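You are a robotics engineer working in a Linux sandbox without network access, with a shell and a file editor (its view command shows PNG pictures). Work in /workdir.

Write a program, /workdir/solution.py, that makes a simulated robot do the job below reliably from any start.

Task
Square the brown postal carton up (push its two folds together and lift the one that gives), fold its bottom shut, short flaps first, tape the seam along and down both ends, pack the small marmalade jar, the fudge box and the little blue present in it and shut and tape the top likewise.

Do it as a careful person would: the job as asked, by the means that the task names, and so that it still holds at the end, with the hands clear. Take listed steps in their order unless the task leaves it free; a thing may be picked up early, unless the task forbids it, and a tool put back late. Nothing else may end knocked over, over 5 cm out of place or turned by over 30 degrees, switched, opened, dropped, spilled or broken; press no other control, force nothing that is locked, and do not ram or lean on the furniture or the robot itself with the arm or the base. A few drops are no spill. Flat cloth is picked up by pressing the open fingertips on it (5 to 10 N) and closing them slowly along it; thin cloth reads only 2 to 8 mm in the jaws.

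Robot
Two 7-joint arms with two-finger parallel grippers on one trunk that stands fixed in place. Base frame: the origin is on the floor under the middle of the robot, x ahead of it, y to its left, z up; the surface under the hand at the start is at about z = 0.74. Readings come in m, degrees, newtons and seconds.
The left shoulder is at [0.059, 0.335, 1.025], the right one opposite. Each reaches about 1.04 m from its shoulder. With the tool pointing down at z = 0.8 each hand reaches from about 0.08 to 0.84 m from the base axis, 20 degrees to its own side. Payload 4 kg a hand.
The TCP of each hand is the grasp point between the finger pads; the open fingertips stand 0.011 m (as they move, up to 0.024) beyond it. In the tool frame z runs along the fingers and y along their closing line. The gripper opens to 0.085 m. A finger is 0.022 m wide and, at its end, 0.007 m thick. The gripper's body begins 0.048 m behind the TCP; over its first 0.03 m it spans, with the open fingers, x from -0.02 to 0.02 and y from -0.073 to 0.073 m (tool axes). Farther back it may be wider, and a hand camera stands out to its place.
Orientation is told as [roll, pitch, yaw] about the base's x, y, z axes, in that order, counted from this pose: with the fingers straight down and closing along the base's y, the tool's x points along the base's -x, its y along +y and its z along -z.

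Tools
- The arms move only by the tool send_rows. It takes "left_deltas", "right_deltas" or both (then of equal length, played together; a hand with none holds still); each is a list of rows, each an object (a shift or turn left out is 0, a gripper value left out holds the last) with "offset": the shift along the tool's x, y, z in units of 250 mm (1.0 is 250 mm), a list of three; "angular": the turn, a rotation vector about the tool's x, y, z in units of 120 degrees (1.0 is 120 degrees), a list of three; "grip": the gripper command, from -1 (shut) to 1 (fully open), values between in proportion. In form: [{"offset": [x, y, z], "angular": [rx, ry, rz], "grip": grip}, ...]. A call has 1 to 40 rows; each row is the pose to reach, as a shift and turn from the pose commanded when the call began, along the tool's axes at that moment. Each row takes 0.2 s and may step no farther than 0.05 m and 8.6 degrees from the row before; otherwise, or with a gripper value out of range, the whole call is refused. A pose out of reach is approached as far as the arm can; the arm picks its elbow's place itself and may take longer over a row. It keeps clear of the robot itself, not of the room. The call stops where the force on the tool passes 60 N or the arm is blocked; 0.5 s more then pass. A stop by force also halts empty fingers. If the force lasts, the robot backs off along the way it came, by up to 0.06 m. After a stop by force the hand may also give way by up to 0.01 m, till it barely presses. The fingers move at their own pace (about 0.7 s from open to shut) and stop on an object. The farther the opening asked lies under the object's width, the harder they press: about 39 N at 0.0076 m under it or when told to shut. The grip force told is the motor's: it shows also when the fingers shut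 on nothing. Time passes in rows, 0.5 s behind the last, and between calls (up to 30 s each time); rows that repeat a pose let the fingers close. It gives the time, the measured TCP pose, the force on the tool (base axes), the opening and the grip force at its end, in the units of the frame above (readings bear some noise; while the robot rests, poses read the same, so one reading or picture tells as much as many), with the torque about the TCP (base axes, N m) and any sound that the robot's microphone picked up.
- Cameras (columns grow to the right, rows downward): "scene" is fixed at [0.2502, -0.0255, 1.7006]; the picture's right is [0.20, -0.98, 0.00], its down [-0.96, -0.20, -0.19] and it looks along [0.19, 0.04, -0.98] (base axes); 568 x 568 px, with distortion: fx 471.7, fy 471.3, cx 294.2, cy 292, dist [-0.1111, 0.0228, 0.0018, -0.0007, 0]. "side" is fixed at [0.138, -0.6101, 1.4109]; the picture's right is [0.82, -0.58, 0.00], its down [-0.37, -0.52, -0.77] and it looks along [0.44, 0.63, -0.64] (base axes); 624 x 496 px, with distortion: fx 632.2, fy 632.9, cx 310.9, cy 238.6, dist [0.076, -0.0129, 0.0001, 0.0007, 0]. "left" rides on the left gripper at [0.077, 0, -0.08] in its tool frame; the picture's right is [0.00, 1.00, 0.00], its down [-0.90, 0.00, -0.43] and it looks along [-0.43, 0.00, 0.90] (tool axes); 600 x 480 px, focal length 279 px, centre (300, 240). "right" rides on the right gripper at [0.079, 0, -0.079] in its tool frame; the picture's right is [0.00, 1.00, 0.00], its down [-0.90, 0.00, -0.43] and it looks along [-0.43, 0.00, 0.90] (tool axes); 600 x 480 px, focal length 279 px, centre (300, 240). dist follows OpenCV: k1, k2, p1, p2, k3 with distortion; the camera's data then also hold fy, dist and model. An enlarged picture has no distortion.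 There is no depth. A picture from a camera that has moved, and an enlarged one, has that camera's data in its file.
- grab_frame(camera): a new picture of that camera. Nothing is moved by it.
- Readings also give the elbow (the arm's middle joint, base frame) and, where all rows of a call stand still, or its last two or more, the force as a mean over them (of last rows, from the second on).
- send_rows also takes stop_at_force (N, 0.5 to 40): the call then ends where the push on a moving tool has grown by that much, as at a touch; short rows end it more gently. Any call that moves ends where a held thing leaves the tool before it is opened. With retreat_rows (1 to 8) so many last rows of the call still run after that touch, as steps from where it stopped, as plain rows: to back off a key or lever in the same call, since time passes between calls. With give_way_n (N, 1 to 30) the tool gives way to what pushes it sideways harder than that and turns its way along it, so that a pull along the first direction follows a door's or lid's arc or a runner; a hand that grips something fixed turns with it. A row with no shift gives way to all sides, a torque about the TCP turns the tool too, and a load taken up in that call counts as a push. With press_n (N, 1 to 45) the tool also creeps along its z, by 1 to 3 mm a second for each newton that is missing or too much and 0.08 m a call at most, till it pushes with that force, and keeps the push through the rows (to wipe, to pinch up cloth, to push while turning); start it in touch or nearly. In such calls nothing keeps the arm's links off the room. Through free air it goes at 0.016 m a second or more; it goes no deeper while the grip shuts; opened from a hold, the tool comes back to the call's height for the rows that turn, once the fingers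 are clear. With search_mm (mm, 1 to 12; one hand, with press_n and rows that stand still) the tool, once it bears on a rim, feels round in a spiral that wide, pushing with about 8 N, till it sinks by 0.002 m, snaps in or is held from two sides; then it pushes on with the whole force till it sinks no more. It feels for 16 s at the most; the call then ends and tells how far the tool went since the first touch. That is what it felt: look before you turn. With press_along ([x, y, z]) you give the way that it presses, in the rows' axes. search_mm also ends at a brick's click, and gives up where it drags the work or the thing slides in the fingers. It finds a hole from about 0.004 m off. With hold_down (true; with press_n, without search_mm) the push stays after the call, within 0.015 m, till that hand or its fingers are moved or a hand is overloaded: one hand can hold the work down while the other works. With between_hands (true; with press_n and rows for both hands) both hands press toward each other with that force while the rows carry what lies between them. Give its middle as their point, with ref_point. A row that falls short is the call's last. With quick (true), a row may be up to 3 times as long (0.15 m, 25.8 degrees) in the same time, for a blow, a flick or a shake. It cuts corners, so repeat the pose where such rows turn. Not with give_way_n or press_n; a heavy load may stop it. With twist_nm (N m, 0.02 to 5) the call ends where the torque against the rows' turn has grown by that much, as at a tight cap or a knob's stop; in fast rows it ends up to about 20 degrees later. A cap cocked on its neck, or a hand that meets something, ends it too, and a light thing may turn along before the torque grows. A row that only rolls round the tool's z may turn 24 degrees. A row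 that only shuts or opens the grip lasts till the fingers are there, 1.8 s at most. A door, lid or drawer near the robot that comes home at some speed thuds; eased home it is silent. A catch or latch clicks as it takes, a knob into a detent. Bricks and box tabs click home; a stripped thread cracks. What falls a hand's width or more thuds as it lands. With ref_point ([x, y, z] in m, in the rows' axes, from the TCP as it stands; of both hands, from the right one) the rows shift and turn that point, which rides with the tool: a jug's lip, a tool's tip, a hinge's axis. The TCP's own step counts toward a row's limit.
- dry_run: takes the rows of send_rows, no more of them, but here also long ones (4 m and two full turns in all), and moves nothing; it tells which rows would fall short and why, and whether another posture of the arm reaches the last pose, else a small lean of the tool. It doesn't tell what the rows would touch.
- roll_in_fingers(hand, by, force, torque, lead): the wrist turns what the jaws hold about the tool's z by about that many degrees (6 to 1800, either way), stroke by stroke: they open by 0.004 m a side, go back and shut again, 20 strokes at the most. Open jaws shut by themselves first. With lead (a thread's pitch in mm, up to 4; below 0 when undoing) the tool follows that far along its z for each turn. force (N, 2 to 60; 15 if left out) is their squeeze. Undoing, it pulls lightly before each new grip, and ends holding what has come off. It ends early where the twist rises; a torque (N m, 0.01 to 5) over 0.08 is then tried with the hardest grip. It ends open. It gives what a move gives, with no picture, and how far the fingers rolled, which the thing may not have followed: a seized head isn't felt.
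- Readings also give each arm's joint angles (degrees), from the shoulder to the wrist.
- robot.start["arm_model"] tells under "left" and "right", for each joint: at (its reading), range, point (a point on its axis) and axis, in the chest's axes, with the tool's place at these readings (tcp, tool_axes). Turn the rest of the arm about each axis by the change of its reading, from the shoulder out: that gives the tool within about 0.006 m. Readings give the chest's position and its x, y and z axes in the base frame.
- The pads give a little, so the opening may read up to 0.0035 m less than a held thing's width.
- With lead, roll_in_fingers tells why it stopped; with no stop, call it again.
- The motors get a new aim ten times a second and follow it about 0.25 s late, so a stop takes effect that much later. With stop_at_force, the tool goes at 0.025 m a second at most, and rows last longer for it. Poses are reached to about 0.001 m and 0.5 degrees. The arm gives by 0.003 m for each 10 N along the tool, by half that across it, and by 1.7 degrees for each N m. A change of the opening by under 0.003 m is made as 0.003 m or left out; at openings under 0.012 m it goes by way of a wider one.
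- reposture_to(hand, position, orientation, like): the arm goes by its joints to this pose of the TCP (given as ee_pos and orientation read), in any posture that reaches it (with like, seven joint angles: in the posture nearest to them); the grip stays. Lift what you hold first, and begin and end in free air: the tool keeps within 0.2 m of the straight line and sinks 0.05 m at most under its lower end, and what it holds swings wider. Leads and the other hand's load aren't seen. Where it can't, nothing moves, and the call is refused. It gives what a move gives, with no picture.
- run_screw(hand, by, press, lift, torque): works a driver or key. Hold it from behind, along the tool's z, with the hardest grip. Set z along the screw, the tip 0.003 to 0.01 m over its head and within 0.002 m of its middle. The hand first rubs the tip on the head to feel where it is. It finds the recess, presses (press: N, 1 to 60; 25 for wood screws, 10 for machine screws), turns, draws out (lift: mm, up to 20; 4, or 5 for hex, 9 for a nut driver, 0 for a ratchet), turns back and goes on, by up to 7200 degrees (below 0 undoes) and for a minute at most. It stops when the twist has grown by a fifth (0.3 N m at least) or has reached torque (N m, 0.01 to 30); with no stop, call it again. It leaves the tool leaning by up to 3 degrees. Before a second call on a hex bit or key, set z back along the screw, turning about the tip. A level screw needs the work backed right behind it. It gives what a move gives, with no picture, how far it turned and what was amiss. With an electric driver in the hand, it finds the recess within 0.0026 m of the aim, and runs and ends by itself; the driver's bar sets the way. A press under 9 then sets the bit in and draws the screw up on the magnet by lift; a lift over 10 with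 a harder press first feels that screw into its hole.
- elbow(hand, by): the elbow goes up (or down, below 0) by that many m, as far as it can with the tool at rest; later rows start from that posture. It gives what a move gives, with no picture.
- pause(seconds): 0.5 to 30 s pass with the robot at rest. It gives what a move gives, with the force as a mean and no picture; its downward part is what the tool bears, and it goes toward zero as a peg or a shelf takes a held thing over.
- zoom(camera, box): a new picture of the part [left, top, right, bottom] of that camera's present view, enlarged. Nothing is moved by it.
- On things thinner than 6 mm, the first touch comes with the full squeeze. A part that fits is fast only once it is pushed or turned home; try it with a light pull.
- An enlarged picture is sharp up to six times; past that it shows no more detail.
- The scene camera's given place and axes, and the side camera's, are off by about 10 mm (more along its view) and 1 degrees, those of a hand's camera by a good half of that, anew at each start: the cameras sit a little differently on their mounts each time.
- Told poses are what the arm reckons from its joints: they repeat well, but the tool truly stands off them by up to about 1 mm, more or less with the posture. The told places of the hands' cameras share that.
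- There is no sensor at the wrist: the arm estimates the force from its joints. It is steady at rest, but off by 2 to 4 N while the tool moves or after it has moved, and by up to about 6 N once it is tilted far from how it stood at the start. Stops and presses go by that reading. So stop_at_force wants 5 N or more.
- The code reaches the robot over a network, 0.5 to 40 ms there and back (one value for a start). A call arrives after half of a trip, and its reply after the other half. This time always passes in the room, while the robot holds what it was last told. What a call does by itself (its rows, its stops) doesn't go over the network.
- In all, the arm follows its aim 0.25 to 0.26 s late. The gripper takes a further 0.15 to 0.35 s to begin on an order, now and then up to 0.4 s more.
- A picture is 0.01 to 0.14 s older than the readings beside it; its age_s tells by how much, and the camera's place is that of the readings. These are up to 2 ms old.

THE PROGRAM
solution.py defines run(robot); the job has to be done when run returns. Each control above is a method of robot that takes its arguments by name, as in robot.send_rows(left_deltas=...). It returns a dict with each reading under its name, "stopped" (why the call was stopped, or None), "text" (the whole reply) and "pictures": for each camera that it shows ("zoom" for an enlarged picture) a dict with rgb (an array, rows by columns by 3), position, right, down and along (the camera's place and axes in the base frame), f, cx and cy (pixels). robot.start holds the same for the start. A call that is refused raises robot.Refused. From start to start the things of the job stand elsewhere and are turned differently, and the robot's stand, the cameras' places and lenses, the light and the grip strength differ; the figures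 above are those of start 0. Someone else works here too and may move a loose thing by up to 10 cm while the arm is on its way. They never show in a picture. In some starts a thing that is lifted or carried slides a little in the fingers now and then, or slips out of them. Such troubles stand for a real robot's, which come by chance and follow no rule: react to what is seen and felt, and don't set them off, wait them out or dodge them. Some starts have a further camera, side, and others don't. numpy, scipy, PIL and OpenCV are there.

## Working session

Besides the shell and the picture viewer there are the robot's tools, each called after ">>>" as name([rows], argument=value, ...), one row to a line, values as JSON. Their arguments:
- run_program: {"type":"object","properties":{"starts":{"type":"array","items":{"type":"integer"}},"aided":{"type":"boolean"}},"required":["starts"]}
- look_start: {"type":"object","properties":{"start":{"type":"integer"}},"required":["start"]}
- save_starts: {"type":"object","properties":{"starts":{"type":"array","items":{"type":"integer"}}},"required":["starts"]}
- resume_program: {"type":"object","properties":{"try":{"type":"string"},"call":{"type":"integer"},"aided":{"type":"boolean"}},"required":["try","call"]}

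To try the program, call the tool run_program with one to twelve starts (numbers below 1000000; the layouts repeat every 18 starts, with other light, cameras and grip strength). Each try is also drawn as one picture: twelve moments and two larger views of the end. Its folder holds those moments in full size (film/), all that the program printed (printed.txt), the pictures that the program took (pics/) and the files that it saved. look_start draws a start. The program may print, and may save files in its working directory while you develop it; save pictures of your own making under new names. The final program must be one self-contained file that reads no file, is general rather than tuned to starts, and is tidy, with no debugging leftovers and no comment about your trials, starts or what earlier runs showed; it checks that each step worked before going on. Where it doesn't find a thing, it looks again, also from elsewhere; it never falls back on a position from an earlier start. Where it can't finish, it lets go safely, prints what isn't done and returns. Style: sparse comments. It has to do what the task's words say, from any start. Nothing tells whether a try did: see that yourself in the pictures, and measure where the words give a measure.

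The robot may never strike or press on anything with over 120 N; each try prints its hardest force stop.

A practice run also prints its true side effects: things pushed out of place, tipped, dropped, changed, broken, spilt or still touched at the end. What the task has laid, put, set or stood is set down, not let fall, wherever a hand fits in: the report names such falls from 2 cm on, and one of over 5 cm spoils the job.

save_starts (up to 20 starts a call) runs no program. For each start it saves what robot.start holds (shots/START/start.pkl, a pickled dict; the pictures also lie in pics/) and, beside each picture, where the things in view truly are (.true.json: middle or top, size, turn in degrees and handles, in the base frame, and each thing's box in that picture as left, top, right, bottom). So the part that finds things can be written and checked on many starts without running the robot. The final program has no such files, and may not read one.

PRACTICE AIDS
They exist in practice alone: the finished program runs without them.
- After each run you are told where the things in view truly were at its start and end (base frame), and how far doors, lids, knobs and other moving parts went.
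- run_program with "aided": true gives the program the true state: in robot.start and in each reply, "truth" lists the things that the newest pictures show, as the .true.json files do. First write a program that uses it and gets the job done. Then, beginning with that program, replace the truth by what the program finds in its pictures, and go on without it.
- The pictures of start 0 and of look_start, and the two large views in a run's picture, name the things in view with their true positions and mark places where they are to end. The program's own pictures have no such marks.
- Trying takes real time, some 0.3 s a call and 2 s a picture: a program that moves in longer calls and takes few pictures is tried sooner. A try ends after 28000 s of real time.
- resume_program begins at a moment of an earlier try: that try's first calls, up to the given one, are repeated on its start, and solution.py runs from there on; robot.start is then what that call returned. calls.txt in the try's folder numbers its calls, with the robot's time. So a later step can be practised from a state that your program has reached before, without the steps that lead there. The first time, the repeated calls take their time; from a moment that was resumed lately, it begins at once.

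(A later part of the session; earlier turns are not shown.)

>>> run_program(starts=[48213,7351,902466,315590,66027,540118,128845,773902,20981,651234,433777,89160])

```text
start 48213: the program ran to its end; ended at 705 s after 297 calls; force stops 0; side effects: none; picture: runs/077_start48213/film.png
truly, at the start (base frame, m): brown postal carton middle [0.452, -0.157, 0.742], turned -80.0 degrees; small marmalade jar middle [0.517, 0.084, 0.772], turned -121.0 degrees; brown postal carton inside top [0.403, -0.166, 0.818], turned -80.0 degrees; fudge box middle [0.448, 0.125, 0.76], turned -118.0 degrees; little blue present middle [0.38, 0.166, 0.762], turned -123.0 degrees; brown postal carton back wall middle [0.479, -0.304, 0.751], turned to 178.0 degrees (shut 90.0, open 0.0); red present tray middle [0.448, 0.125, 0.746], turned -121.0 degrees; brown postal carton back bottom flap middle [0.387, -0.321, 0.751], turned to 0.0 degrees (shut 90.0, open 0.0); brown postal carton right wall middle [0.484, -0.334, 0.744], turned to 2.0 degrees (shut 90.0, open 0.0); brown postal carton back top flap middle [0.571, -0.288, 0.751], turned to 0.0 degrees (shut 90.0, open 0.0); brown postal carton right bottom flap middle [0.396, -0.35, 0.744], turned to -0.0 degrees (shut 90.0, open 0.0); brown postal carton right top flap middle [0.573, -0.318, 0.744], turned to -0.0 degrees (shut 90.0, open 0.0); brown postal carton left wall middle [0.447, -0.127, 0.748], turned to 2.0 degrees (shut 90.0, open 0.0); brown postal carton front bottom flap middle [0.36, -0.174, 0.742], turned to 0.0 degrees (shut 90.0, open 0.0); brown postal carton left bottom flap middle [0.358, -0.144, 0.748], turned to 0.0 degrees (shut 90.0, open 0.0); brown postal carton front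 top flap middle [0.544, -0.14, 0.742], turned to 0.0 degrees (shut 90.0, open 0.0)
truly, at the end (base frame, m): brown postal carton middle [0.42, -0.099, 0.797], turned 12.0 degrees; small marmalade jar middle [0.431, -0.175, 0.772], turned -149.0 degrees; brown postal carton inside top [0.436, -0.174, 0.748], turned 12.0 degrees; fudge box middle [0.476, -0.12, 0.763], turned -173.0 degrees; little blue present middle [0.5, -0.197, 0.765], turned -1.0 degrees; brown postal carton front top flap middle [0.428, -0.136, 0.853], turned to 90.3 degrees (shut 90.0, open 0.0); brown postal carton back top flap middle [0.444, -0.212, 0.853], turned to 90.3 degrees (shut 90.0, open 0.0); brown postal carton right top flap middle [0.503, -0.159, 0.849], turned to 90.0 degrees (shut 90.0, open 0.0); brown postal carton left top flap middle [0.369, -0.189, 0.849], turned to 90.0 degrees (shut 90.0, open 0.0); brown postal carton back wall middle [0.452, -0.249, 0.797], turned to 89.9 degrees (shut 90.0, open 0.0); red present tray middle [0.448, 0.125, 0.746], turned -121.0 degrees; brown postal carton right wall middle [0.54, -0.151, 0.797], turned to 90.1 degrees (shut 90.0, open 0.0); brown postal carton left wall middle [0.331, -0.197, 0.797], turned to 90.1 degrees (shut 90.0, open 0.0); brown postal carton front bottom flap middle [0.428, -0.136, 0.742], turned to 90.0 degrees (shut 90.0, open 0.0); brown postal carton back bottom flap middle [0.444, -0.212, 0.742], turned to 90.0 degrees (shut 90.0, open 0.0); brown postal carton right bottom flap middle [0.503, -0.159, 0.745], turned to 89.7 degrees (shut 90.0, open 0.0)
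truly, parts that move: brown postal carton back wall turns from 90 (shut) to 0 (open) degrees: 178 at the start, 46.9 to 178 on the way, 89.9 at the end; brown postal carton back bottom flap turns from 90 (shut) to 0 (open) degrees: 0 at the start, 0 to 90.3 on the way, 90 at the end; brown postal carton right wall turns from 90 (shut) to 0 (open) degrees: 2 at the start, 2 to 133.1 on the way, 90.1 at the end; brown postal carton back top flap turns from 90 (shut) to 0 (open) degrees: 0 at the start, 0 to 90.3 on the way, 90.3 at the end; brown postal carton right bottom flap turns from 90 (shut) to 0 (open) degrees: -0 at the start, -0 to 141.8 on the way, 89.7 at the end; brown postal carton right top flap turns from 90 (shut) to 0 (open) degrees: -0 at the start, -0 to 141.1 on the way, 90 at the end; brown postal carton left wall turns from 90 (shut) to 0 (open) degrees: 2 at the start, 2 to 133.1 on the way, 90.1 at the end; brown postal carton front bottom flap turns from 90 (shut) to 0 (open) degrees: 0 at the start, 0 to 90.3 on the way, 90 at the end
The carton is packed, and taped shut at the bottom and the top.

start 7351: the program ran to its end; ended at 713 s after 292 calls; force stops 0; side effects: none; picture: runs/077_start7351/film.png
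truly, at the start (base frame, m): brown postal carton middle [0.4, -0.215, 0.742], turned -90.0 degrees; small marmalade jar middle [0.358, 0.057, 0.772], turned -164.0 degrees; brown postal carton inside top [0.35, -0.215, 0.818], turned -90.0 degrees; fudge box middle [0.336, 0.134, 0.76], turned -161.0 degrees; little blue present middle [0.314, 0.211, 0.762], turned -166.0 degrees; brown postal carton back top flap middle [0.494, -0.365, 0.751], turned to 0.0 degrees (shut 90.0, open 0.0); brown postal carton back wall middle [0.4, -0.365, 0.751], turned to 178.0 degrees (shut 90.0, open 0.0); brown postal carton right top flap middle [0.49, -0.395, 0.744], turned to -0.0 degrees (shut 90.0, open 0.0); brown postal carton front top flap middle [0.494, -0.215, 0.742], turned to 0.0 degrees (shut 90.0, open 0.0); brown postal carton right wall middle [0.4, -0.395, 0.744], turned to 2.0 degrees (shut 90.0, open 0.0); brown postal carton left top flap middle [0.49, -0.185, 0.748], turned to 0.0 degrees (shut 90.0, open 0.0); brown postal carton left wall middle [0.4, -0.185, 0.748], turned to 2.0 degrees (shut 90.0, open 0.0); red present tray middle [0.336, 0.134, 0.746], turned -164.0 degrees; brown postal carton back bottom flap middle [0.306, -0.365, 0.751], turned to 0.0 degrees (shut 90.0, open 0.0); brown postal carton right bottom flap middle [0.31, -0.395, 0.744], turned to -0.0 degrees (shut 90.0, open 0.0); brown postal carton front bottom flap middle [0.306, -0.215, 0.742], turned to 0.0 degrees (shut 90.0, open 0.0)
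truly, at the end (base frame, m): brown postal carton middle [0.421, -0.101, 0.797], turned 13.0 degrees; small marmalade jar middle [0.432, -0.176, 0.772], turned 122.0 degrees; brown postal carton inside top [0.437, -0.176, 0.748], turned 13.0 degrees; fudge box middle [0.475, -0.121, 0.763], turned 7.0 degrees; little blue present middle [0.502, -0.197, 0.765], turned 3.0 degrees; brown postal carton back top flap middle [0.446, -0.214, 0.853], turned to 90.2 degrees (shut 90.0, open 0.0); brown postal carton front top flap middle [0.429, -0.138, 0.853], turned to 90.3 degrees (shut 90.0, open 0.0); brown postal carton left top flap middle [0.37, -0.191, 0.849], turned to 90.0 degrees (shut 90.0, open 0.0); brown postal carton right top flap middle [0.504, -0.161, 0.849], turned to 90.0 degrees (shut 90.0, open 0.0); brown postal carton back wall middle [0.454, -0.251, 0.797], turned to 90.0 degrees (shut 90.0, open 0.0); brown postal carton left wall middle [0.333, -0.199, 0.797], turned to 90.0 degrees (shut 90.0, open 0.0); brown postal carton right wall middle [0.542, -0.153, 0.797], turned to 90.0 degrees (shut 90.0, open 0.0); red present tray middle [0.336, 0.134, 0.746], turned -164.0 degrees; brown postal carton back bottom flap middle [0.446, -0.214, 0.742], turned to 90.0 degrees (shut 90.0, open 0.0); brown postal carton front bottom flap middle [0.429, -0.138, 0.742], turned to 90.0 degrees (shut 90.0, open 0.0); red tape gun middle [0.421, -0.605, 0.769], turned 1.0 degrees
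truly, parts that move: brown postal carton back top flap turns from 90 (shut) to 0 (open) degrees: 0 at the start, 0 to 90.3 on the way, 90.2 at the end; brown postal carton back wall turns from 90 (shut) to 0 (open) degrees: 178 at the start, 47.6 to 178 on the way, 90 at the end; brown postal carton right top flap turns from 90 (shut) to 0 (open) degrees: -0 at the start, -0 to 140.9 on the way, 90 at the end; brown postal carton front top flap turns from 90 (shut) to 0 (open) degrees: 0 at the start, -1.4 to 90.3 on the way, 90.3 at the end; brown postal carton right wall turns from 90 (shut) to 0 (open) degrees: 2 at the start, 2 to 132.4 on the way, 90 at the end; brown postal carton left top flap turns from 90 (shut) to 0 (open) degrees: 0 at the start, 0 to 140.7 on the way, 90 at the end; brown postal carton left wall turns from 90 (shut) to 0 (open) degrees: 2 at the start, 2 to 132.4 on the way, 90 at the end; brown postal carton back bottom flap turns from 90 (shut) to 0 (open) degrees: 0 at the start, 0 to 90.3 on the way, 90 at the end
The carton is packed, and taped shut at the bottom and the top.

start 902466: the program ran to its end; ended at 791 s after 329 calls; force stops 0; side effects: none; picture: runs/077_start902466/film.png
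truly, at the start (base frame, m): brown postal carton middle [0.445, -0.061, 0.742], turned -125.0 degrees; small marmalade jar middle [0.358, 0.213, 0.772], turned 83.0 degrees; brown postal carton inside top [0.404, -0.033, 0.818], turned -125.0 degrees; fudge box middle [0.437, 0.204, 0.76], turned 86.0 degrees; little blue present middle [0.516, 0.195, 0.762], turned 81.0 degrees; red present tray middle [0.437, 0.204, 0.746], turned 83.0 degrees; brown postal carton back top flap middle [0.436, -0.238, 0.751], turned to 0.0 degrees (shut 90.0, open 0.0); brown postal carton back wall middle [0.359, -0.184, 0.751], turned to 178.0 degrees (shut 90.0, open 0.0); brown postal carton front top flap middle [0.522, -0.114, 0.742], turned to 0.0 degrees (shut 90.0, open 0.0); brown postal carton left top flap middle [0.536, -0.088, 0.748], turned to 0.0 degrees (shut 90.0, open 0.0); brown postal carton left wall middle [0.462, -0.036, 0.748], turned to 2.0 degrees (shut 90.0, open 0.0); brown postal carton back bottom flap middle [0.282, -0.13, 0.751], turned to 0.0 degrees (shut 90.0, open 0.0); brown postal carton front bottom flap middle [0.368, -0.007, 0.742], turned to 0.0 degrees (shut 90.0, open 0.0); brown postal carton left bottom flap middle [0.388, 0.015, 0.748], turned to 0.0 degrees (shut 90.0, open 0.0); carton leaflet middle [0.738, -0.195, 0.873], turned -103.0 degrees
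truly, at the end (base frame, m): brown postal carton middle [0.421, -0.101, 0.797], turned 13.0 degrees; small marmalade jar middle [0.428, -0.179, 0.774], turned -172.0 degrees; brown postal carton inside top [0.438, -0.175, 0.748], turned 13.0 degrees; fudge box middle [0.474, -0.122, 0.763], turned 11.0 degrees; little blue present middle [0.5, -0.199, 0.765], turned 3.0 degrees; brown postal carton back top flap middle [0.445, -0.213, 0.853], turned to 90.3 degrees (shut 90.0, open 0.0); brown postal carton front top flap middle [0.429, -0.138, 0.853], turned to 90.3 degrees (shut 90.0, open 0.0); brown postal carton left top flap middle [0.371, -0.191, 0.849], turned to 90.0 degrees (shut 90.0, open 0.0); brown postal carton right top flap middle [0.504, -0.16, 0.849], turned to 90.0 degrees (shut 90.0, open 0.0); brown postal carton back wall middle [0.454, -0.251, 0.797], turned to 89.6 degrees (shut 90.0, open 0.0); brown postal carton left wall middle [0.333, -0.2, 0.797], turned to 90.4 degrees (shut 90.0, open 0.0); brown postal carton right wall middle [0.542, -0.152, 0.797], turned to 90.4 degrees (shut 90.0, open 0.0); red tape gun middle [0.397, -0.56, 0.769], turned 3.0 degrees; brown postal carton back bottom flap middle [0.445, -0.213, 0.742], turned to 90.0 degrees (shut 90.0, open 0.0); brown postal carton front bottom flap middle [0.429, -0.138, 0.742], turned to 90.0 degrees (shut 90.0, open 0.0); red present tray middle [0.437, 0.204, 0.746], turned 83.0 degrees
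truly, parts that move: brown postal carton back top flap turns from 90 (shut) to 0 (open) degrees: 0 at the start, -0.8 to 90.3 on the way, 90.3 at the end; brown postal carton back wall turns from 90 (shut) to 0 (open) degrees: 178 at the start, 47 to 178 on the way, 89.6 at the end; brown postal carton front top flap turns from 90 (shut) to 0 (open) degrees: 0 at the start, -1.5 to 90.3 on the way, 90.3 at the end; brown postal carton left top flap turns from 90 (shut) to 0 (open) degrees: 0 at the start, 0 to 140.4 on the way, 90 at the end; brown postal carton left wall turns from 90 (shut) to 0 (open) degrees: 2 at the start, 2 to 133 on the way, 90.4 at the end; brown postal carton back bottom flap turns from 90 (shut) to 0 (open) degrees: 0 at the start, 0 to 90.3 on the way, 90 at the end; brown postal carton front bottom flap turns from 90 (shut) to 0 (open) degrees: 0 at the start, 0 to 90.3 on the way, 90 at the end; brown postal carton left bottom flap turns from 90 (shut) to 0 (open) degrees: 0 at the start, 0 to 139 on the way, 89.7 at the end
The carton is packed, and taped shut at the bottom and the top.

start 315590: the program ran to its end; ended at 724 s after 306 calls; force stops 0; side effects: none; picture: runs/077_start315590/film.png
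truly, at the start (base frame, m): brown postal carton middle [0.361, -0.257, 0.742], turned -60.0 degrees; small marmalade jar middle [0.47, 0.079, 0.772], turned -69.0 degrees; brown postal carton inside top [0.318, -0.282, 0.818], turned -60.0 degrees; fudge box middle [0.396, 0.05, 0.76], turned -66.0 degrees; little blue present middle [0.321, 0.021, 0.762], turned -71.0 degrees; brown postal carton back wall middle [0.436, -0.387, 0.751], turned to 178.0 degrees (shut 90.0, open 0.0); carton leaflet middle [0.768, -0.16, 0.873], turned -99.0 degrees; brown postal carton back bottom flap middle [0.354, -0.434, 0.751], turned to 0.0 degrees (shut 90.0, open 0.0); brown postal carton right bottom flap middle [0.373, -0.458, 0.744], turned to -0.0 degrees (shut 90.0, open 0.0); brown postal carton back top flap middle [0.517, -0.341, 0.751], turned to 0.0 degrees (shut 90.0, open 0.0); red present tray middle [0.396, 0.05, 0.746], turned -69.0 degrees; red tape gun middle [0.448, -0.627, 0.769], turned 15.0 degrees; brown postal carton left top flap middle [0.424, -0.187, 0.748], turned to 0.0 degrees (shut 90.0, open 0.0); brown postal carton front top flap middle [0.443, -0.211, 0.742], turned to 0.0 degrees (shut 90.0, open 0.0); brown postal carton front bottom flap middle [0.28, -0.304, 0.742], turned to 0.0 degrees (shut 90.0, open 0.0); brown postal carton left wall middle [0.346, -0.231, 0.748], turned to 2.0 degrees (shut 90.0, open 0.0)
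truly, at the end (base frame, m): brown postal carton middle [0.422, -0.1, 0.797], turned 13.0 degrees; small marmalade jar middle [0.434, -0.176, 0.772], turned -99.0 degrees; brown postal carton inside top [0.44, -0.175, 0.748], turned 13.0 degrees; fudge box middle [0.478, -0.121, 0.763], turned 7.0 degrees; little blue present middle [0.503, -0.198, 0.765], turned 1.0 degrees; brown postal carton back top flap middle [0.447, -0.213, 0.853], turned to 90.3 degrees (shut 90.0, open 0.0); brown postal carton front top flap middle [0.431, -0.137, 0.853], turned to 90.3 degrees (shut 90.0, open 0.0); brown postal carton left top flap middle [0.372, -0.191, 0.849], turned to 90.0 degrees (shut 90.0, open 0.0); brown postal carton right top flap middle [0.506, -0.159, 0.849], turned to 90.0 degrees (shut 90.0, open 0.0); brown postal carton back wall middle [0.456, -0.25, 0.797], turned to 89.5 degrees (shut 90.0, open 0.0); red present tray middle [0.396, 0.05, 0.746], turned -69.0 degrees; brown postal carton left wall middle [0.335, -0.199, 0.797], turned to 90.5 degrees (shut 90.0, open 0.0); brown postal carton right wall middle [0.543, -0.151, 0.797], turned to 90.5 degrees (shut 90.0, open 0.0); brown postal carton back bottom flap middle [0.447, -0.213, 0.742], turned to 90.0 degrees (shut 90.0, open 0.0); brown postal carton front bottom flap middle [0.431, -0.137, 0.742], turned to 90.0 degrees (shut 90.0, open 0.0); brown postal carton left bottom flap middle [0.372, -0.191, 0.745], turned to 89.7 degrees (shut 90.0, open 0.0)
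truly, parts that move: brown postal carton back wall turns from 90 (shut) to 0 (open) degrees: 178 at the start, 46.7 to 178 on the way, 89.5 at the end; brown postal carton back bottom flap turns from 90 (shut) to 0 (open) degrees: 0 at the start, 0 to 90.3 on the way, 90 at the end; brown postal carton right bottom flap turns from 90 (shut) to 0 (open) degrees: -0 at the start, -0 to 142.5 on the way, 89.7 at the end; brown postal carton back top flap turns from 90 (shut) to 0 (open) degrees: 0 at the start, 0 to 90.3 on the way, 90.3 at the end; brown postal carton left top flap turns from 90 (shut) to 0 (open) degrees: 0 at the start, 0 to 142.5 on the way, 90 at the end; brown postal carton front top flap turns from 90 (shut) to 0 (open) degrees: 0 at the start, -1.4 to 90.3 on the way, 90.3 at the end; brown postal carton front bottom flap turns from 90 (shut) to 0 (open) degrees: 0 at the start, 0 to 90.3 on the way, 90 at the end; brown postal carton left wall turns from 90 (shut) to 0 (open) degrees: 2 at the start, 2 to 133.3 on the way, 90.5 at the end
The carton is packed, and taped shut at the bottom and the top.

start 66027: the program ran to its end; ended at 758 s after 322 calls; force stops 0; side effects: none; picture: runs/077_start66027/film.png
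truly, at the start (base frame, m): brown postal carton middle [0.384, -0.184, 0.742], turned -104.0 degrees; small marmalade jar middle [0.332, 0.063, 0.772], turned 122.0 degrees; brown postal carton inside top [0.335, -0.172, 0.818], turned -104.0 degrees; fudge box middle [0.4, 0.105, 0.76], turned 125.0 degrees; little blue present middle [0.467, 0.148, 0.762], turned 120.0 degrees; brown postal carton back top flap middle [0.439, -0.352, 0.751], turned to 0.0 degrees (shut 90.0, open 0.0); red present tray middle [0.4, 0.105, 0.746], turned 122.0 degrees; brown postal carton right top flap middle [0.428, -0.381, 0.744], turned to -0.0 degrees (shut 90.0, open 0.0); carton leaflet middle [0.729, -0.222, 0.873], turned -102.0 degrees; brown postal carton front top flap middle [0.475, -0.207, 0.742], turned to 0.0 degrees (shut 90.0, open 0.0); brown postal carton back wall middle [0.348, -0.33, 0.751], turned to 178.0 degrees (shut 90.0, open 0.0); brown postal carton right wall middle [0.34, -0.359, 0.744], turned to 2.0 degrees (shut 90.0, open 0.0); brown postal carton left top flap middle [0.478, -0.177, 0.748], turned to 0.0 degrees (shut 90.0, open 0.0); red tape gun middle [0.394, -0.651, 0.769], turned 15.0 degrees; brown postal carton left wall middle [0.391, -0.155, 0.748], turned to 2.0 degrees (shut 90.0, open 0.0); brown postal carton left bottom flap middle [0.304, -0.133, 0.748], turned to 0.0 degrees (shut 90.0, open 0.0)
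truly, at the end (base frame, m): brown postal carton middle [0.42, -0.101, 0.797], turned 13.0 degrees; small marmalade jar middle [0.427, -0.179, 0.774], turned -85.0 degrees; brown postal carton inside top [0.437, -0.175, 0.748], turned 13.0 degrees; fudge box middle [0.475, -0.122, 0.763], turned -172.0 degrees; little blue present middle [0.498, -0.195, 0.765], turned 3.0 degrees; brown postal carton back top flap middle [0.445, -0.213, 0.853], turned to 90.2 degrees (shut 90.0, open 0.0); brown postal carton front top flap middle [0.429, -0.138, 0.853], turned to 90.3 degrees (shut 90.0, open 0.0); brown postal carton left top flap middle [0.37, -0.192, 0.849], turned to 90.0 degrees (shut 90.0, open 0.0); brown postal carton right top flap middle [0.504, -0.159, 0.849], turned to 90.0 degrees (shut 90.0, open 0.0); brown postal carton back wall middle [0.454, -0.25, 0.797], turned to 89.5 degrees (shut 90.0, open 0.0); red present tray middle [0.4, 0.105, 0.746], turned 122.0 degrees; brown postal carton left wall middle [0.333, -0.2, 0.797], turned to 90.5 degrees (shut 90.0, open 0.0); brown postal carton right wall middle [0.541, -0.151, 0.797], turned to 90.5 degrees (shut 90.0, open 0.0); brown postal carton back bottom flap middle [0.445, -0.213, 0.742], turned to 90.0 degrees (shut 90.0, open 0.0); brown postal carton front bottom flap middle [0.429, -0.138, 0.742], turned to 90.0 degrees (shut 90.0, open 0.0); brown postal carton left bottom flap middle [0.37, -0.192, 0.745], turned to 89.7 degrees (shut 90.0, open 0.0)
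truly, parts that move: brown postal carton back top flap turns from 90 (shut) to 0 (open) degrees: 0 at the start, -1 to 90.3 on the way, 90.2 at the end; brown postal carton right top flap turns from 90 (shut) to 0 (open) degrees: -0 at the start, -0 to 141.6 on the way, 90 at the end; brown postal carton front top flap turns from 90 (shut) to 0 (open) degrees: 0 at the start, -1.3 to 90.3 on the way, 90.3 at the end; brown postal carton back wall turns from 90 (shut) to 0 (open) degrees: 178 at the start, 46.6 to 178 on the way, 89.5 at the end; brown postal carton right wall turns from 90 (shut) to 0 (open) degrees: 2 at the start, 2 to 133.4 on the way, 90.5 at the end; brown postal carton left top flap turns from 90 (shut) to 0 (open) degrees: 0 at the start, 0 to 140.2 on the way, 90 at the end; brown postal carton left wall turns from 90 (shut) to 0 (open) degrees: 2 at the start, 2 to 133.4 on the way, 90.5 at the end; brown postal carton left bottom flap turns from 90 (shut) to 0 (open) degrees: 0 at the start, 0 to 139.4 on the way, 89.7 at the end
The carton is packed, and taped shut at the bottom and the top.

start 540118: the program ran to its end; ended at 699 s after 293 calls; force stops 0; side effects: none; picture: runs/077_start540118/film.png
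truly, at the start (base frame, m): small marmalade jar middle [0.406, 0.241, 0.772], turned -35.0 degrees; brown postal carton inside top [0.311, -0.182, 0.818], turned -55.0 degrees; fudge box middle [0.36, 0.176, 0.76], turned -32.0 degrees; little blue present middle [0.314, 0.11, 0.762], turned -37.0 degrees; red present tray middle [0.36, 0.176, 0.746], turned -35.0 degrees; brown postal carton back wall middle [0.437, -0.277, 0.751], turned to 178.0 degrees (shut 90.0, open 0.0); brown postal carton back top flap middle [0.514, -0.223, 0.751], turned to 0.0 degrees (shut 90.0, open 0.0); brown postal carton right wall middle [0.455, -0.301, 0.744], turned to 2.0 degrees (shut 90.0, open 0.0); brown postal carton left top flap middle [0.408, -0.077, 0.748], turned to 0.0 degrees (shut 90.0, open 0.0); brown postal carton right top flap middle [0.528, -0.25, 0.744], turned to -0.0 degrees (shut 90.0, open 0.0); brown postal carton back bottom flap middle [0.36, -0.33, 0.751], turned to 0.0 degrees (shut 90.0, open 0.0); brown postal carton front top flap middle [0.429, -0.1, 0.742], turned to 0.0 degrees (shut 90.0, open 0.0); brown postal carton right bottom flap middle [0.381, -0.353, 0.744], turned to -0.0 degrees (shut 90.0, open 0.0); carton leaflet middle [0.792, -0.054, 0.873], turned -97.0 degrees; red tape gun middle [0.413, -0.487, 0.769], turned -19.0 degrees; brown postal carton left wall middle [0.334, -0.129, 0.748], turned to 2.0 degrees (shut 90.0, open 0.0)
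truly, at the end (base frame, m): brown postal carton middle [0.421, -0.101, 0.797], turned 13.0 degrees; small marmalade jar middle [0.432, -0.177, 0.772], turned 75.0 degrees; brown postal carton inside top [0.438, -0.176, 0.748], turned 13.0 degrees; fudge box middle [0.474, -0.121, 0.763], turned -172.0 degrees; little blue present middle [0.502, -0.198, 0.765], turned 180.0 degrees; brown postal carton back top flap middle [0.445, -0.214, 0.853], turned to 90.3 degrees (shut 90.0, open 0.0); brown postal carton front top flap middle [0.43, -0.138, 0.853], turned to 90.3 degrees (shut 90.0, open 0.0); brown postal carton left top flap middle [0.371, -0.191, 0.849], turned to 90.0 degrees (shut 90.0, open 0.0); brown postal carton right top flap middle [0.504, -0.16, 0.849], turned to 90.0 degrees (shut 90.0, open 0.0); brown postal carton back wall middle [0.454, -0.251, 0.797], turned to 89.5 degrees (shut 90.0, open 0.0); red tape gun middle [0.415, -0.485, 0.769], turned -17.0 degrees; brown postal carton left wall middle [0.333, -0.2, 0.797], turned to 90.5 degrees (shut 90.0, open 0.0); brown postal carton right wall middle [0.542, -0.152, 0.797], turned to 90.5 degrees (shut 90.0, open 0.0); red present tray middle [0.36, 0.176, 0.746], turned -35.0 degrees; brown postal carton back bottom flap middle [0.445, -0.214, 0.742], turned to 90.0 degrees (shut 90.0, open 0.0); brown postal carton front bottom flap middle [0.43, -0.138, 0.742], turned to 90.0 degrees (shut 90.0, open 0.0)
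truly, parts that move: brown postal carton back wall turns from 90 (shut) to 0 (open) degrees: 178 at the start, 47 to 178 on the way, 89.5 at the end; brown postal carton back top flap turns from 90 (shut) to 0 (open) degrees: 0 at the start, 0 to 90.3 on the way, 90.3 at the end; brown postal carton right wall turns from 90 (shut) to 0 (open) degrees: 2 at the start, 2 to 133 on the way, 90.5 at the end; brown postal carton left top flap turns from 90 (shut) to 0 (open) degrees: 0 at the start, 0 to 142.9 on the way, 90 at the end; brown postal carton right top flap turns from 90 (shut) to 0 (open) degrees: -0 at the start, -0 to 140.7 on the way, 90 at the end; brown postal carton back bottom flap turns from 90 (shut) to 0 (open) degrees: 0 at the start, 0 to 90.3 on the way, 90 at the end; brown postal carton front top flap turns from 90 (shut) to 0 (open) degrees: 0 at the start, -1.5 to 90.3 on the way, 90.3 at the end; brown postal carton right bottom flap turns from 90 (shut) to 0 (open) degrees: -0 at the start, -0 to 142.4 on the way, 89.7 at the end
The carton is packed, and taped shut at the bottom and the top.

start 128845: the program ran to its end; ended at 698 s after 296 calls; force stops 0; side effects: none; picture: runs/077_start128845/film.png
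truly, at the start (base frame, m): brown postal carton middle [0.425, -0.196, 0.742], turned -92.0 degrees; small marmalade jar middle [0.585, 0.222, 0.772], turned -20.0 degrees; brown postal carton inside top [0.375, -0.194, 0.818], turned -92.0 degrees; fudge box middle [0.558, 0.146, 0.76], turned -17.0 degrees; little blue present middle [0.531, 0.071, 0.762], turned -22.0 degrees; brown postal carton back top flap middle [0.514, -0.348, 0.751], turned to 0.0 degrees (shut 90.0, open 0.0); brown postal carton back wall middle [0.421, -0.345, 0.751], turned to 178.0 degrees (shut 90.0, open 0.0); red tape gun middle [0.498, -0.543, 0.769], turned -13.0 degrees; brown postal carton back bottom flap middle [0.327, -0.343, 0.751], turned to 0.0 degrees (shut 90.0, open 0.0); brown postal carton front top flap middle [0.519, -0.198, 0.742], turned to 0.0 degrees (shut 90.0, open 0.0); red present tray middle [0.558, 0.146, 0.746], turned -20.0 degrees; brown postal carton left top flap middle [0.516, -0.168, 0.748], turned to 0.0 degrees (shut 90.0, open 0.0); brown postal carton left wall middle [0.426, -0.165, 0.748], turned to 2.0 degrees (shut 90.0, open 0.0); brown postal carton front bottom flap middle [0.331, -0.193, 0.742], turned to 0.0 degrees (shut 90.0, open 0.0); brown postal carton left bottom flap middle [0.336, -0.163, 0.748], turned to 0.0 degrees (shut 90.0, open 0.0); carton leaflet middle [0.838, -0.239, 0.873], turned -99.0 degrees
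truly, at the end (base frame, m): brown postal carton middle [0.42, -0.1, 0.797], turned 12.0 degrees; small marmalade jar middle [0.43, -0.175, 0.772], turned -50.0 degrees; brown postal carton inside top [0.436, -0.175, 0.748], turned 12.0 degrees; fudge box middle [0.477, -0.12, 0.763], turned 7.0 degrees; little blue present middle [0.502, -0.198, 0.765], turned 5.0 degrees; brown postal carton back top flap middle [0.444, -0.213, 0.853], turned to 90.2 degrees (shut 90.0, open 0.0); brown postal carton front top flap middle [0.428, -0.137, 0.853], turned to 90.3 degrees (shut 90.0, open 0.0); brown postal carton left top flap middle [0.369, -0.19, 0.849], turned to 90.0 degrees (shut 90.0, open 0.0); brown postal carton right top flap middle [0.503, -0.16, 0.849], turned to 90.0 degrees (shut 90.0, open 0.0); brown postal carton back wall middle [0.452, -0.25, 0.797], turned to 89.8 degrees (shut 90.0, open 0.0); brown postal carton left wall middle [0.332, -0.198, 0.797], turned to 90.2 degrees (shut 90.0, open 0.0); brown postal carton right wall middle [0.541, -0.152, 0.797], turned to 90.2 degrees (shut 90.0, open 0.0); red tape gun middle [0.502, -0.541, 0.769], turned -12.0 degrees; red present tray middle [0.558, 0.146, 0.746], turned -20.0 degrees; brown postal carton back bottom flap middle [0.444, -0.213, 0.742], turned to 90.0 degrees (shut 90.0, open 0.0); brown postal carton front bottom flap middle [0.428, -0.137, 0.742], turned to 90.0 degrees (shut 90.0, open 0.0)
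truly, parts that move: brown postal carton back top flap turns from 90 (shut) to 0 (open) degrees: 0 at the start, 0 to 90.3 on the way, 90.2 at the end; brown postal carton back wall turns from 90 (shut) to 0 (open) degrees: 178 at the start, 47.1 to 178 on the way, 89.8 at the end; brown postal carton back bottom flap turns from 90 (shut) to 0 (open) degrees: 0 at the start, 0 to 90.3 on the way, 90 at the end; brown postal carton front top flap turns from 90 (shut) to 0 (open) degrees: 0 at the start, -1.9 to 90.3 on the way, 90.3 at the end; brown postal carton left top flap turns from 90 (shut) to 0 (open) degrees: 0 at the start, 0 to 139.4 on the way, 90 at the end; brown postal carton left wall turns from 90 (shut) to 0 (open) degrees: 2 at the start, 2 to 132.9 on the way, 90.2 at the end; brown postal carton front bottom flap turns from 90 (shut) to 0 (open) degrees: 0 at the start, 0 to 90.3 on the way, 90 at the end; brown postal carton left bottom flap turns from 90 (shut) to 0 (open) degrees: 0 at the start, 0 to 139.5 on the way, 89.7 at the end
The carton is packed, and taped shut at the bottom and the top.

start 773902: the program ran to its end; ended at 699 s after 292 calls; force stops 0; side effects: none; picture: runs/077_start773902/film.png
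truly, at the start (base frame, m): brown postal carton middle [0.352, -0.153, 0.742], turned -55.0 degrees; small marmalade jar middle [0.406, 0.241, 0.772], turned -35.0 degrees; brown postal carton inside top [0.311, -0.182, 0.818], turned -55.0 degrees; fudge box middle [0.36, 0.176, 0.76], turned -32.0 degrees; little blue present middle [0.314, 0.11, 0.762], turned -37.0 degrees; brown postal carton back wall middle [0.437, -0.277, 0.751], turned to 178.0 degrees (shut 90.0, open 0.0); brown postal carton back top flap middle [0.514, -0.223, 0.751], turned to 0.0 degrees (shut 90.0, open 0.0); red present tray middle [0.36, 0.176, 0.746], turned -35.0 degrees; brown postal carton back bottom flap middle [0.36, -0.33, 0.751], turned to 0.0 degrees (shut 90.0, open 0.0); brown postal carton left top flap middle [0.408, -0.077, 0.748], turned to 0.0 degrees (shut 90.0, open 0.0); brown postal carton front top flap middle [0.429, -0.1, 0.742], turned to 0.0 degrees (shut 90.0, open 0.0); brown postal carton left wall middle [0.334, -0.129, 0.748], turned to 2.0 degrees (shut 90.0, open 0.0); red tape gun middle [0.413, -0.487, 0.769], turned -19.0 degrees; brown postal carton front bottom flap middle [0.275, -0.207, 0.742], turned to 0.0 degrees (shut 90.0, open 0.0); brown postal carton left bottom flap middle [0.261, -0.18, 0.748], turned to 0.0 degrees (shut 90.0, open 0.0); carton leaflet middle [0.792, -0.054, 0.873], turned -97.0 degrees
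truly, at the end (base frame, m): brown postal carton middle [0.421, -0.1, 0.797], turned 13.0 degrees; small marmalade jar middle [0.432, -0.175, 0.772], turned 75.0 degrees; brown postal carton inside top [0.438, -0.175, 0.748], turned 13.0 degrees; fudge box middle [0.474, -0.12, 0.763], turned -173.0 degrees; little blue present middle [0.501, -0.197, 0.765], turned -180.0 degrees; brown postal carton front top flap middle [0.429, -0.137, 0.853], turned to 90.3 degrees (shut 90.0, open 0.0); brown postal carton back top flap middle [0.446, -0.213, 0.853], turned to 90.2 degrees (shut 90.0, open 0.0); brown postal carton left top flap middle [0.371, -0.19, 0.849], turned to 90.0 degrees (shut 90.0, open 0.0); brown postal carton right top flap middle [0.504, -0.159, 0.849], turned to 90.0 degrees (shut 90.0, open 0.0); brown postal carton back wall middle [0.454, -0.25, 0.797], turned to 89.7 degrees (shut 90.0, open 0.0); red tape gun middle [0.416, -0.483, 0.769], turned -18.0 degrees; brown postal carton left wall middle [0.333, -0.199, 0.797], turned to 90.3 degrees (shut 90.0, open 0.0); brown postal carton right wall middle [0.542, -0.151, 0.797], turned to 90.3 degrees (shut 90.0, open 0.0); red present tray middle [0.36, 0.176, 0.746], turned -35.0 degrees; brown postal carton front bottom flap middle [0.429, -0.137, 0.742], turned to 90.0 degrees (shut 90.0, open 0.0); brown postal carton back bottom flap middle [0.446, -0.213, 0.742], turned to 90.0 degrees (shut 90.0, open 0.0)
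truly, parts that move: brown postal carton back wall turns from 90 (shut) to 0 (open) degrees: 178 at the start, 46.9 to 178 on the way, 89.7 at the end; brown postal carton back top flap turns from 90 (shut) to 0 (open) degrees: 0 at the start, 0 to 90.3 on the way, 90.2 at the end; brown postal carton back bottom flap turns from 90 (shut) to 0 (open) degrees: 0 at the start, 0 to 90.3 on the way, 90 at the end; brown postal carton left top flap turns from 90 (shut) to 0 (open) degrees: 0 at the start, 0 to 139.4 on the way, 90 at the end; brown postal carton front top flap turns from 90 (shut) to 0 (open) degrees: 0 at the start, -1.7 to 90.3 on the way, 90.3 at the end; brown postal carton left wall turns from 90 (shut) to 0 (open) degrees: 2 at the start, 2 to 133.1 on the way, 90.3 at the end; brown postal carton front bottom flap turns from 90 (shut) to 0 (open) degrees: 0 at the start, 0 to 90.3 on the way, 90 at the end; brown postal carton left bottom flap turns from 90 (shut) to 0 (open) degrees: 0 at the start, 0 to 139.5 on the way, 89.7 at the end
The carton is packed, and taped shut at the bottom and the top.

start 20981: the program ran to its end; ended at 716 s after 304 calls; force stops 0; side effects: none; picture: runs/077_start20981/film.png
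truly, at the start (base frame, m): brown postal carton middle [0.4, -0.115, 0.742], turned -90.0 degrees; small marmalade jar middle [0.466, 0.098, 0.772], turned -97.0 degrees; brown postal carton inside top [0.35, -0.115, 0.818], turned -90.0 degrees; fudge box middle [0.387, 0.108, 0.76], turned -94.0 degrees; little blue present middle [0.308, 0.118, 0.762], turned -99.0 degrees; brown postal carton back top flap middle [0.494, -0.265, 0.751], turned to 0.0 degrees (shut 90.0, open 0.0); brown postal carton back wall middle [0.4, -0.265, 0.751], turned to 178.0 degrees (shut 90.0, open 0.0); brown postal carton back bottom flap middle [0.306, -0.265, 0.751], turned to 0.0 degrees (shut 90.0, open 0.0); brown postal carton front top flap middle [0.494, -0.115, 0.742], turned to 0.0 degrees (shut 90.0, open 0.0); brown postal carton left top flap middle [0.49, -0.085, 0.748], turned to 0.0 degrees (shut 90.0, open 0.0); red tape gun middle [0.42, -0.51, 0.769], turned 0.0 degrees; red present tray middle [0.387, 0.108, 0.746], turned -97.0 degrees; brown postal carton left wall middle [0.4, -0.085, 0.748], turned to 2.0 degrees (shut 90.0, open 0.0); brown postal carton front bottom flap middle [0.306, -0.115, 0.742], turned to 0.0 degrees (shut 90.0, open 0.0); carton leaflet middle [0.76, -0.17, 0.873], turned -90.0 degrees; brown postal carton left bottom flap middle [0.31, -0.085, 0.748], turned to 0.0 degrees (shut 90.0, open 0.0)
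truly, at the end (base frame, m): brown postal carton middle [0.423, -0.099, 0.797], turned 13.0 degrees; small marmalade jar middle [0.434, -0.174, 0.772], turned -123.0 degrees; brown postal carton inside top [0.44, -0.174, 0.748], turned 13.0 degrees; fudge box middle [0.478, -0.119, 0.763], turned -174.0 degrees; little blue present middle [0.505, -0.198, 0.765], turned -177.0 degrees; brown postal carton front top flap middle [0.432, -0.136, 0.853], turned to 90.3 degrees (shut 90.0, open 0.0); brown postal carton back top flap middle [0.447, -0.212, 0.853], turned to 90.2 degrees (shut 90.0, open 0.0); brown postal carton left top flap middle [0.373, -0.189, 0.849], turned to 90.0 degrees (shut 90.0, open 0.0); brown postal carton right top flap middle [0.506, -0.158, 0.849], turned to 90.0 degrees (shut 90.0, open 0.0); brown postal carton back wall middle [0.456, -0.249, 0.797], turned to 89.4 degrees (shut 90.0, open 0.0); red tape gun middle [0.421, -0.508, 0.769], turned 1.0 degrees; red present tray middle [0.387, 0.108, 0.746], turned -97.0 degrees; brown postal carton left wall middle [0.335, -0.198, 0.797], turned to 90.6 degrees (shut 90.0, open 0.0); brown postal carton right wall middle [0.544, -0.15, 0.797], turned to 90.6 degrees (shut 90.0, open 0.0); brown postal carton front bottom flap middle [0.432, -0.136, 0.742], turned to 90.0 degrees (shut 90.0, open 0.0); brown postal carton back bottom flap middle [0.447, -0.212, 0.742], turned to 90.0 degrees (shut 90.0, open 0.0)
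truly, parts that move: brown postal carton back top flap turns from 90 (shut) to 0 (open) degrees: 0 at the start, 0 to 90.3 on the way, 90.2 at the end; brown postal carton back wall turns from 90 (shut) to 0 (open) degrees: 178 at the start, 47.4 to 178 on the way, 89.4 at the end; brown postal carton back bottom flap turns from 90 (shut) to 0 (open) degrees: 0 at the start, 0 to 90.3 on the way, 90 at the end; brown postal carton front top flap turns from 90 (shut) to 0 (open) degrees: 0 at the start, -1.3 to 90.3 on the way, 90.3 at the end; brown postal carton left top flap turns from 90 (shut) to 0 (open) degrees: 0 at the start, 0 to 140.6 on the way, 90 at the end; brown postal carton left wall turns from 90 (shut) to 0 (open) degrees: 2 at the start, 2 to 132.6 on the way, 90.6 at the end; brown postal carton front bottom flap turns from 90 (shut) to 0 (open) degrees: 0 at the start, 0 to 90.3 on the way, 90 at the end; brown postal carton left bottom flap turns from 90 (shut) to 0 (open) degrees: 0 at the start, 0 to 139.6 on the way, 89.7 at the end
The carton is packed, and taped shut at the bottom and the top.

start 651234: the program ran to its end; ended at 769 s after 324 calls; force stops 0; side effects: none; picture: runs/077_start651234/film.png
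truly, at the start (base frame, m): brown postal carton middle [0.434, -0.283, 0.742], turned -80.0 degrees; small marmalade jar middle [0.378, 0.118, 0.772], turned -29.0 degrees; brown postal carton inside top [0.385, -0.291, 0.818], turned -80.0 degrees; fudge box middle [0.339, 0.048, 0.76], turned -26.0 degrees; little blue present middle [0.3, -0.022, 0.762], turned -31.0 degrees; red present tray middle [0.339, 0.048, 0.746], turned -29.0 degrees; brown postal carton left wall middle [0.429, -0.253, 0.748], turned to 2.0 degrees (shut 90.0, open 0.0); brown postal carton back wall middle [0.459, -0.43, 0.751], turned to 178.0 degrees (shut 90.0, open 0.0); brown postal carton left bottom flap middle [0.341, -0.268, 0.748], turned to 0.0 degrees (shut 90.0, open 0.0); brown postal carton left top flap middle [0.518, -0.238, 0.748], turned to 0.0 degrees (shut 90.0, open 0.0); brown postal carton back bottom flap middle [0.367, -0.446, 0.751], turned to 0.0 degrees (shut 90.0, open 0.0); brown postal carton back top flap middle [0.552, -0.415, 0.751], turned to 0.0 degrees (shut 90.0, open 0.0); red tape gun middle [0.432, -0.675, 0.769], turned -4.0 degrees; brown postal carton front bottom flap middle [0.342, -0.298, 0.742], turned to 0.0 degrees (shut 90.0, open 0.0); brown postal carton front top flap middle [0.527, -0.267, 0.742], turned to 0.0 degrees (shut 90.0, open 0.0); carton leaflet middle [0.734, -0.343, 0.873], turned -76.0 degrees
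truly, at the end (base frame, m): brown postal carton middle [0.421, -0.1, 0.797], turned 13.0 degrees; small marmalade jar middle [0.427, -0.176, 0.774], turned -58.0 degrees; brown postal carton inside top [0.437, -0.175, 0.748], turned 13.0 degrees; fudge box middle [0.473, -0.121, 0.763], turned -173.0 degrees; little blue present middle [0.498, -0.197, 0.765], turned 2.0 degrees; brown postal carton back top flap middle [0.444, -0.213, 0.853], turned to 90.3 degrees (shut 90.0, open 0.0); brown postal carton front top flap middle [0.429, -0.137, 0.853], turned to 90.3 degrees (shut 90.0, open 0.0); brown postal carton left top flap middle [0.37, -0.191, 0.849], turned to 90.0 degrees (shut 90.0, open 0.0); brown postal carton right top flap middle [0.503, -0.16, 0.849], turned to 90.0 degrees (shut 90.0, open 0.0); brown postal carton back wall middle [0.452, -0.251, 0.797], turned to 89.3 degrees (shut 90.0, open 0.0); brown postal carton left wall middle [0.332, -0.199, 0.797], turned to 90.7 degrees (shut 90.0, open 0.0); brown postal carton right wall middle [0.541, -0.152, 0.797], turned to 90.7 degrees (shut 90.0, open 0.0); red present tray middle [0.339, 0.048, 0.746], turned -29.0 degrees; brown postal carton back bottom flap middle [0.444, -0.213, 0.742], turned to 90.0 degrees (shut 90.0, open 0.0); brown postal carton front bottom flap middle [0.429, -0.137, 0.742], turned to 90.0 degrees (shut 90.0, open 0.0); brown postal carton left bottom flap middle [0.37, -0.191, 0.745], turned to 89.7 degrees (shut 90.0, open 0.0)
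truly, parts that move: brown postal carton left wall turns from 90 (shut) to 0 (open) degrees: 2 at the start, 2 to 132.9 on the way, 90.7 at the end; brown postal carton back wall turns from 90 (shut) to 0 (open) degrees: 178 at the start, 47.1 to 178 on the way, 89.3 at the end; brown postal carton left bottom flap turns from 90 (shut) to 0 (open) degrees: 0 at the start, 0 to 140.1 on the way, 89.7 at the end; brown postal carton left top flap turns from 90 (shut) to 0 (open) degrees: 0 at the start, 0 to 140.7 on the way, 90 at the end; brown postal carton back bottom flap turns from 90 (shut) to 0 (open) degrees: 0 at the start, 0 to 90.3 on the way, 90 at the end; brown postal carton back top flap turns from 90 (shut) to 0 (open) degrees: 0 at the start, -0.1 to 90.3 on the way, 90.3 at the end; brown postal carton front bottom flap turns from 90 (shut) to 0 (open) degrees: 0 at the start, 0 to 90.3 on the way, 90 at the end; brown postal carton front top flap turns from 90 (shut) to 0 (open) degrees: 0 at the start, -1.2 to 90.3 on the way, 90.3 at the end
The carton is packed, and taped shut at the bottom and the top.

start 433777: the program ran to its end; ended at 702 s after 293 calls; force stops 0; side effects: none; picture: runs/077_start433777/film.png
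truly, at the start (base frame, m): brown postal carton middle [0.333, -0.223, 0.742], turned -95.0 degrees; small marmalade jar middle [0.357, 0.124, 0.772], turned 46.0 degrees; brown postal carton inside top [0.283, -0.218, 0.818], turned -95.0 degrees; fudge box middle [0.414, 0.068, 0.76], turned 49.0 degrees; little blue present middle [0.471, 0.013, 0.762], turned 44.0 degrees; red tape gun middle [0.431, -0.559, 0.769], turned 1.0 degrees; brown postal carton back top flap middle [0.413, -0.381, 0.751], turned to 0.0 degrees (shut 90.0, open 0.0); brown postal carton back wall middle [0.319, -0.372, 0.751], turned to 178.0 degrees (shut 90.0, open 0.0); brown postal carton front top flap middle [0.426, -0.231, 0.742], turned to 0.0 degrees (shut 90.0, open 0.0); brown postal carton left top flap middle [0.425, -0.201, 0.748], turned to 0.0 degrees (shut 90.0, open 0.0); brown postal carton back bottom flap middle [0.226, -0.364, 0.751], turned to 0.0 degrees (shut 90.0, open 0.0); red present tray middle [0.414, 0.068, 0.746], turned 46.0 degrees; brown postal carton left wall middle [0.336, -0.193, 0.748], turned to 2.0 degrees (shut 90.0, open 0.0); carton leaflet middle [0.775, -0.181, 0.873], turned -91.0 degrees; brown postal carton front bottom flap middle [0.239, -0.214, 0.742], turned to 0.0 degrees (shut 90.0, open 0.0); brown postal carton left bottom flap middle [0.246, -0.185, 0.748], turned to 0.0 degrees (shut 90.0, open 0.0)
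truly, at the end (base frame, m): brown postal carton middle [0.425, -0.099, 0.797], turned 12.0 degrees; small marmalade jar middle [0.433, -0.175, 0.774], turned 16.0 degrees; brown postal carton inside top [0.442, -0.174, 0.748], turned 12.0 degrees; fudge box middle [0.48, -0.12, 0.763], turned 7.0 degrees; little blue present middle [0.504, -0.196, 0.765], turned -178.0 degrees; brown postal carton front top flap middle [0.434, -0.136, 0.853], turned to 90.3 degrees (shut 90.0, open 0.0); brown postal carton back top flap middle [0.448, -0.212, 0.853], turned to 90.3 degrees (shut 90.0, open 0.0); brown postal carton left top flap middle [0.374, -0.189, 0.849], turned to 90.0 degrees (shut 90.0, open 0.0); brown postal carton right top flap middle [0.508, -0.159, 0.849], turned to 90.0 degrees (shut 90.0, open 0.0); brown postal carton back wall middle [0.457, -0.249, 0.797], turned to 89.4 degrees (shut 90.0, open 0.0); red present tray middle [0.414, 0.068, 0.746], turned 46.0 degrees; brown postal carton left wall middle [0.337, -0.197, 0.797], turned to 90.6 degrees (shut 90.0, open 0.0); brown postal carton right wall middle [0.545, -0.151, 0.797], turned to 90.6 degrees (shut 90.0, open 0.0); red tape gun middle [0.431, -0.557, 0.769], turned 2.0 degrees; brown postal carton front bottom flap middle [0.434, -0.136, 0.742], turned to 90.0 degrees (shut 90.0, open 0.0); brown postal carton back bottom flap middle [0.448, -0.212, 0.742], turned to 90.0 degrees (shut 90.0, open 0.0)
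truly, parts that move: brown postal carton back top flap turns from 90 (shut) to 0 (open) degrees: 0 at the start, 0 to 90.3 on the way, 90.3 at the end; brown postal carton back wall turns from 90 (shut) to 0 (open) degrees: 178 at the start, 46.8 to 178 on the way, 89.4 at the end; brown postal carton front top flap turns from 90 (shut) to 0 (open) degrees: 0 at the start, -1.6 to 90.3 on the way, 90.3 at the end; brown postal carton left top flap turns from 90 (shut) to 0 (open) degrees: 0 at the start, 0 to 141.3 on the way, 90 at the end; brown postal carton back bottom flap turns from 90 (shut) to 0 (open) degrees: 0 at the start, 0 to 90.3 on the way, 90 at the end; brown postal carton left wall turns from 90 (shut) to 0 (open) degrees: 2 at the start, 2 to 133.2 on the way, 90.6 at the end; brown postal carton front bottom flap turns from 90 (shut) to 0 (open) degrees: 0 at the start, 0 to 90.3 on the way, 90 at the end; brown postal carton left bottom flap turns from 90 (shut) to 0 (open) degrees: 0 at the start, 0 to 139.3 on the way, 89.7 at the end
The carton is packed, and taped shut at the bottom and the top.

start 89160: the program ran to its end; ended at 713 s after 304 calls; force stops 0; side effects: none; picture: runs/077_start89160/film.png
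truly, at the start (base frame, m): brown postal carton middle [0.518, -0.213, 0.742], turned -90.0 degrees; small marmalade jar middle [0.648, 0.141, 0.772], turned -21.0 degrees; brown postal carton inside top [0.468, -0.213, 0.818], turned -90.0 degrees; fudge box middle [0.619, 0.066, 0.76], turned -18.0 degrees; little blue present middle [0.59, -0.009, 0.762], turned -23.0 degrees; brown postal carton back wall middle [0.519, -0.363, 0.751], turned to 178.0 degrees (shut 90.0, open 0.0); brown postal carton right wall middle [0.519, -0.393, 0.744], turned to 2.0 degrees (shut 90.0, open 0.0); brown postal carton back top flap middle [0.613, -0.362, 0.751], turned to 0.0 degrees (shut 90.0, open 0.0); brown postal carton right top flap middle [0.609, -0.392, 0.744], turned to -0.0 degrees (shut 90.0, open 0.0); brown postal carton back bottom flap middle [0.425, -0.364, 0.751], turned to 0.0 degrees (shut 90.0, open 0.0); brown postal carton right bottom flap middle [0.429, -0.394, 0.744], turned to -0.0 degrees (shut 90.0, open 0.0); red present tray middle [0.619, 0.066, 0.746], turned -21.0 degrees; red tape gun middle [0.544, -0.638, 0.769], turned 2.0 degrees; brown postal carton front top flap middle [0.612, -0.212, 0.742], turned to 0.0 degrees (shut 90.0, open 0.0); brown postal carton left wall middle [0.518, -0.183, 0.748], turned to 2.0 degrees (shut 90.0, open 0.0); brown postal carton front bottom flap middle [0.424, -0.214, 0.742], turned to 0.0 degrees (shut 90.0, open 0.0)
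truly, at the end (base frame, m): brown postal carton middle [0.42, -0.099, 0.797], turned 14.0 degrees; small marmalade jar middle [0.427, -0.175, 0.774], turned -4.0 degrees; brown postal carton inside top [0.438, -0.174, 0.748], turned 14.0 degrees; fudge box middle [0.475, -0.119, 0.763], turned 10.0 degrees; little blue present middle [0.499, -0.194, 0.765], turned 7.0 degrees; brown postal carton front top flap middle [0.429, -0.136, 0.853], turned to 90.3 degrees (shut 90.0, open 0.0); brown postal carton back top flap middle [0.445, -0.212, 0.853], turned to 90.3 degrees (shut 90.0, open 0.0); brown postal carton left top flap middle [0.371, -0.191, 0.849], turned to 90.0 degrees (shut 90.0, open 0.0); brown postal carton right top flap middle [0.504, -0.157, 0.849], turned to 90.0 degrees (shut 90.0, open 0.0); brown postal carton back wall middle [0.454, -0.249, 0.797], turned to 89.2 degrees (shut 90.0, open 0.0); brown postal carton left wall middle [0.333, -0.2, 0.797], turned to 90.8 degrees (shut 90.0, open 0.0); brown postal carton right wall middle [0.541, -0.149, 0.797], turned to 90.8 degrees (shut 90.0, open 0.0); brown postal carton front bottom flap middle [0.429, -0.136, 0.742], turned to 90.0 degrees (shut 90.0, open 0.0); brown postal carton back bottom flap middle [0.445, -0.212, 0.742], turned to 90.0 degrees (shut 90.0, open 0.0); red present tray middle [0.619, 0.066, 0.746], turned -21.0 degrees; brown postal carton left bottom flap middle [0.371, -0.191, 0.745], turned to 89.7 degrees (shut 90.0, open 0.0)
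truly, parts that move: brown postal carton back wall turns from 90 (shut) to 0 (open) degrees: 178 at the start, 46.6 to 178 on the way, 89.2 at the end; brown postal carton right wall turns from 90 (shut) to 0 (open) degrees: 2 at the start, 2 to 133.4 on the way, 90.8 at the end; brown postal carton back top flap turns from 90 (shut) to 0 (open) degrees: 0 at the start, 0 to 90.3 on the way, 90.3 at the end; brown postal carton right top flap turns from 90 (shut) to 0 (open) degrees: -0 at the start, -0 to 140.6 on the way, 90 at the end; brown postal carton back bottom flap turns from 90 (shut) to 0 (open) degrees: 0 at the start, 0 to 90.3 on the way, 90 at the end; brown postal carton right bottom flap turns from 90 (shut) to 0 (open) degrees: -0 at the start, -0 to 144.3 on the way, 89.7 at the end; brown postal carton front top flap turns from 90 (shut) to 0 (open) degrees: 0 at the start, -1.8 to 90.3 on the way, 90.3 at the end; brown postal carton left wall turns from 90 (shut) to 0 (open) degrees: 2 at the start, 2 to 133.4 on the way, 90.8 at the end
The carton is packed, and taped shut at the bottom and the top.
```

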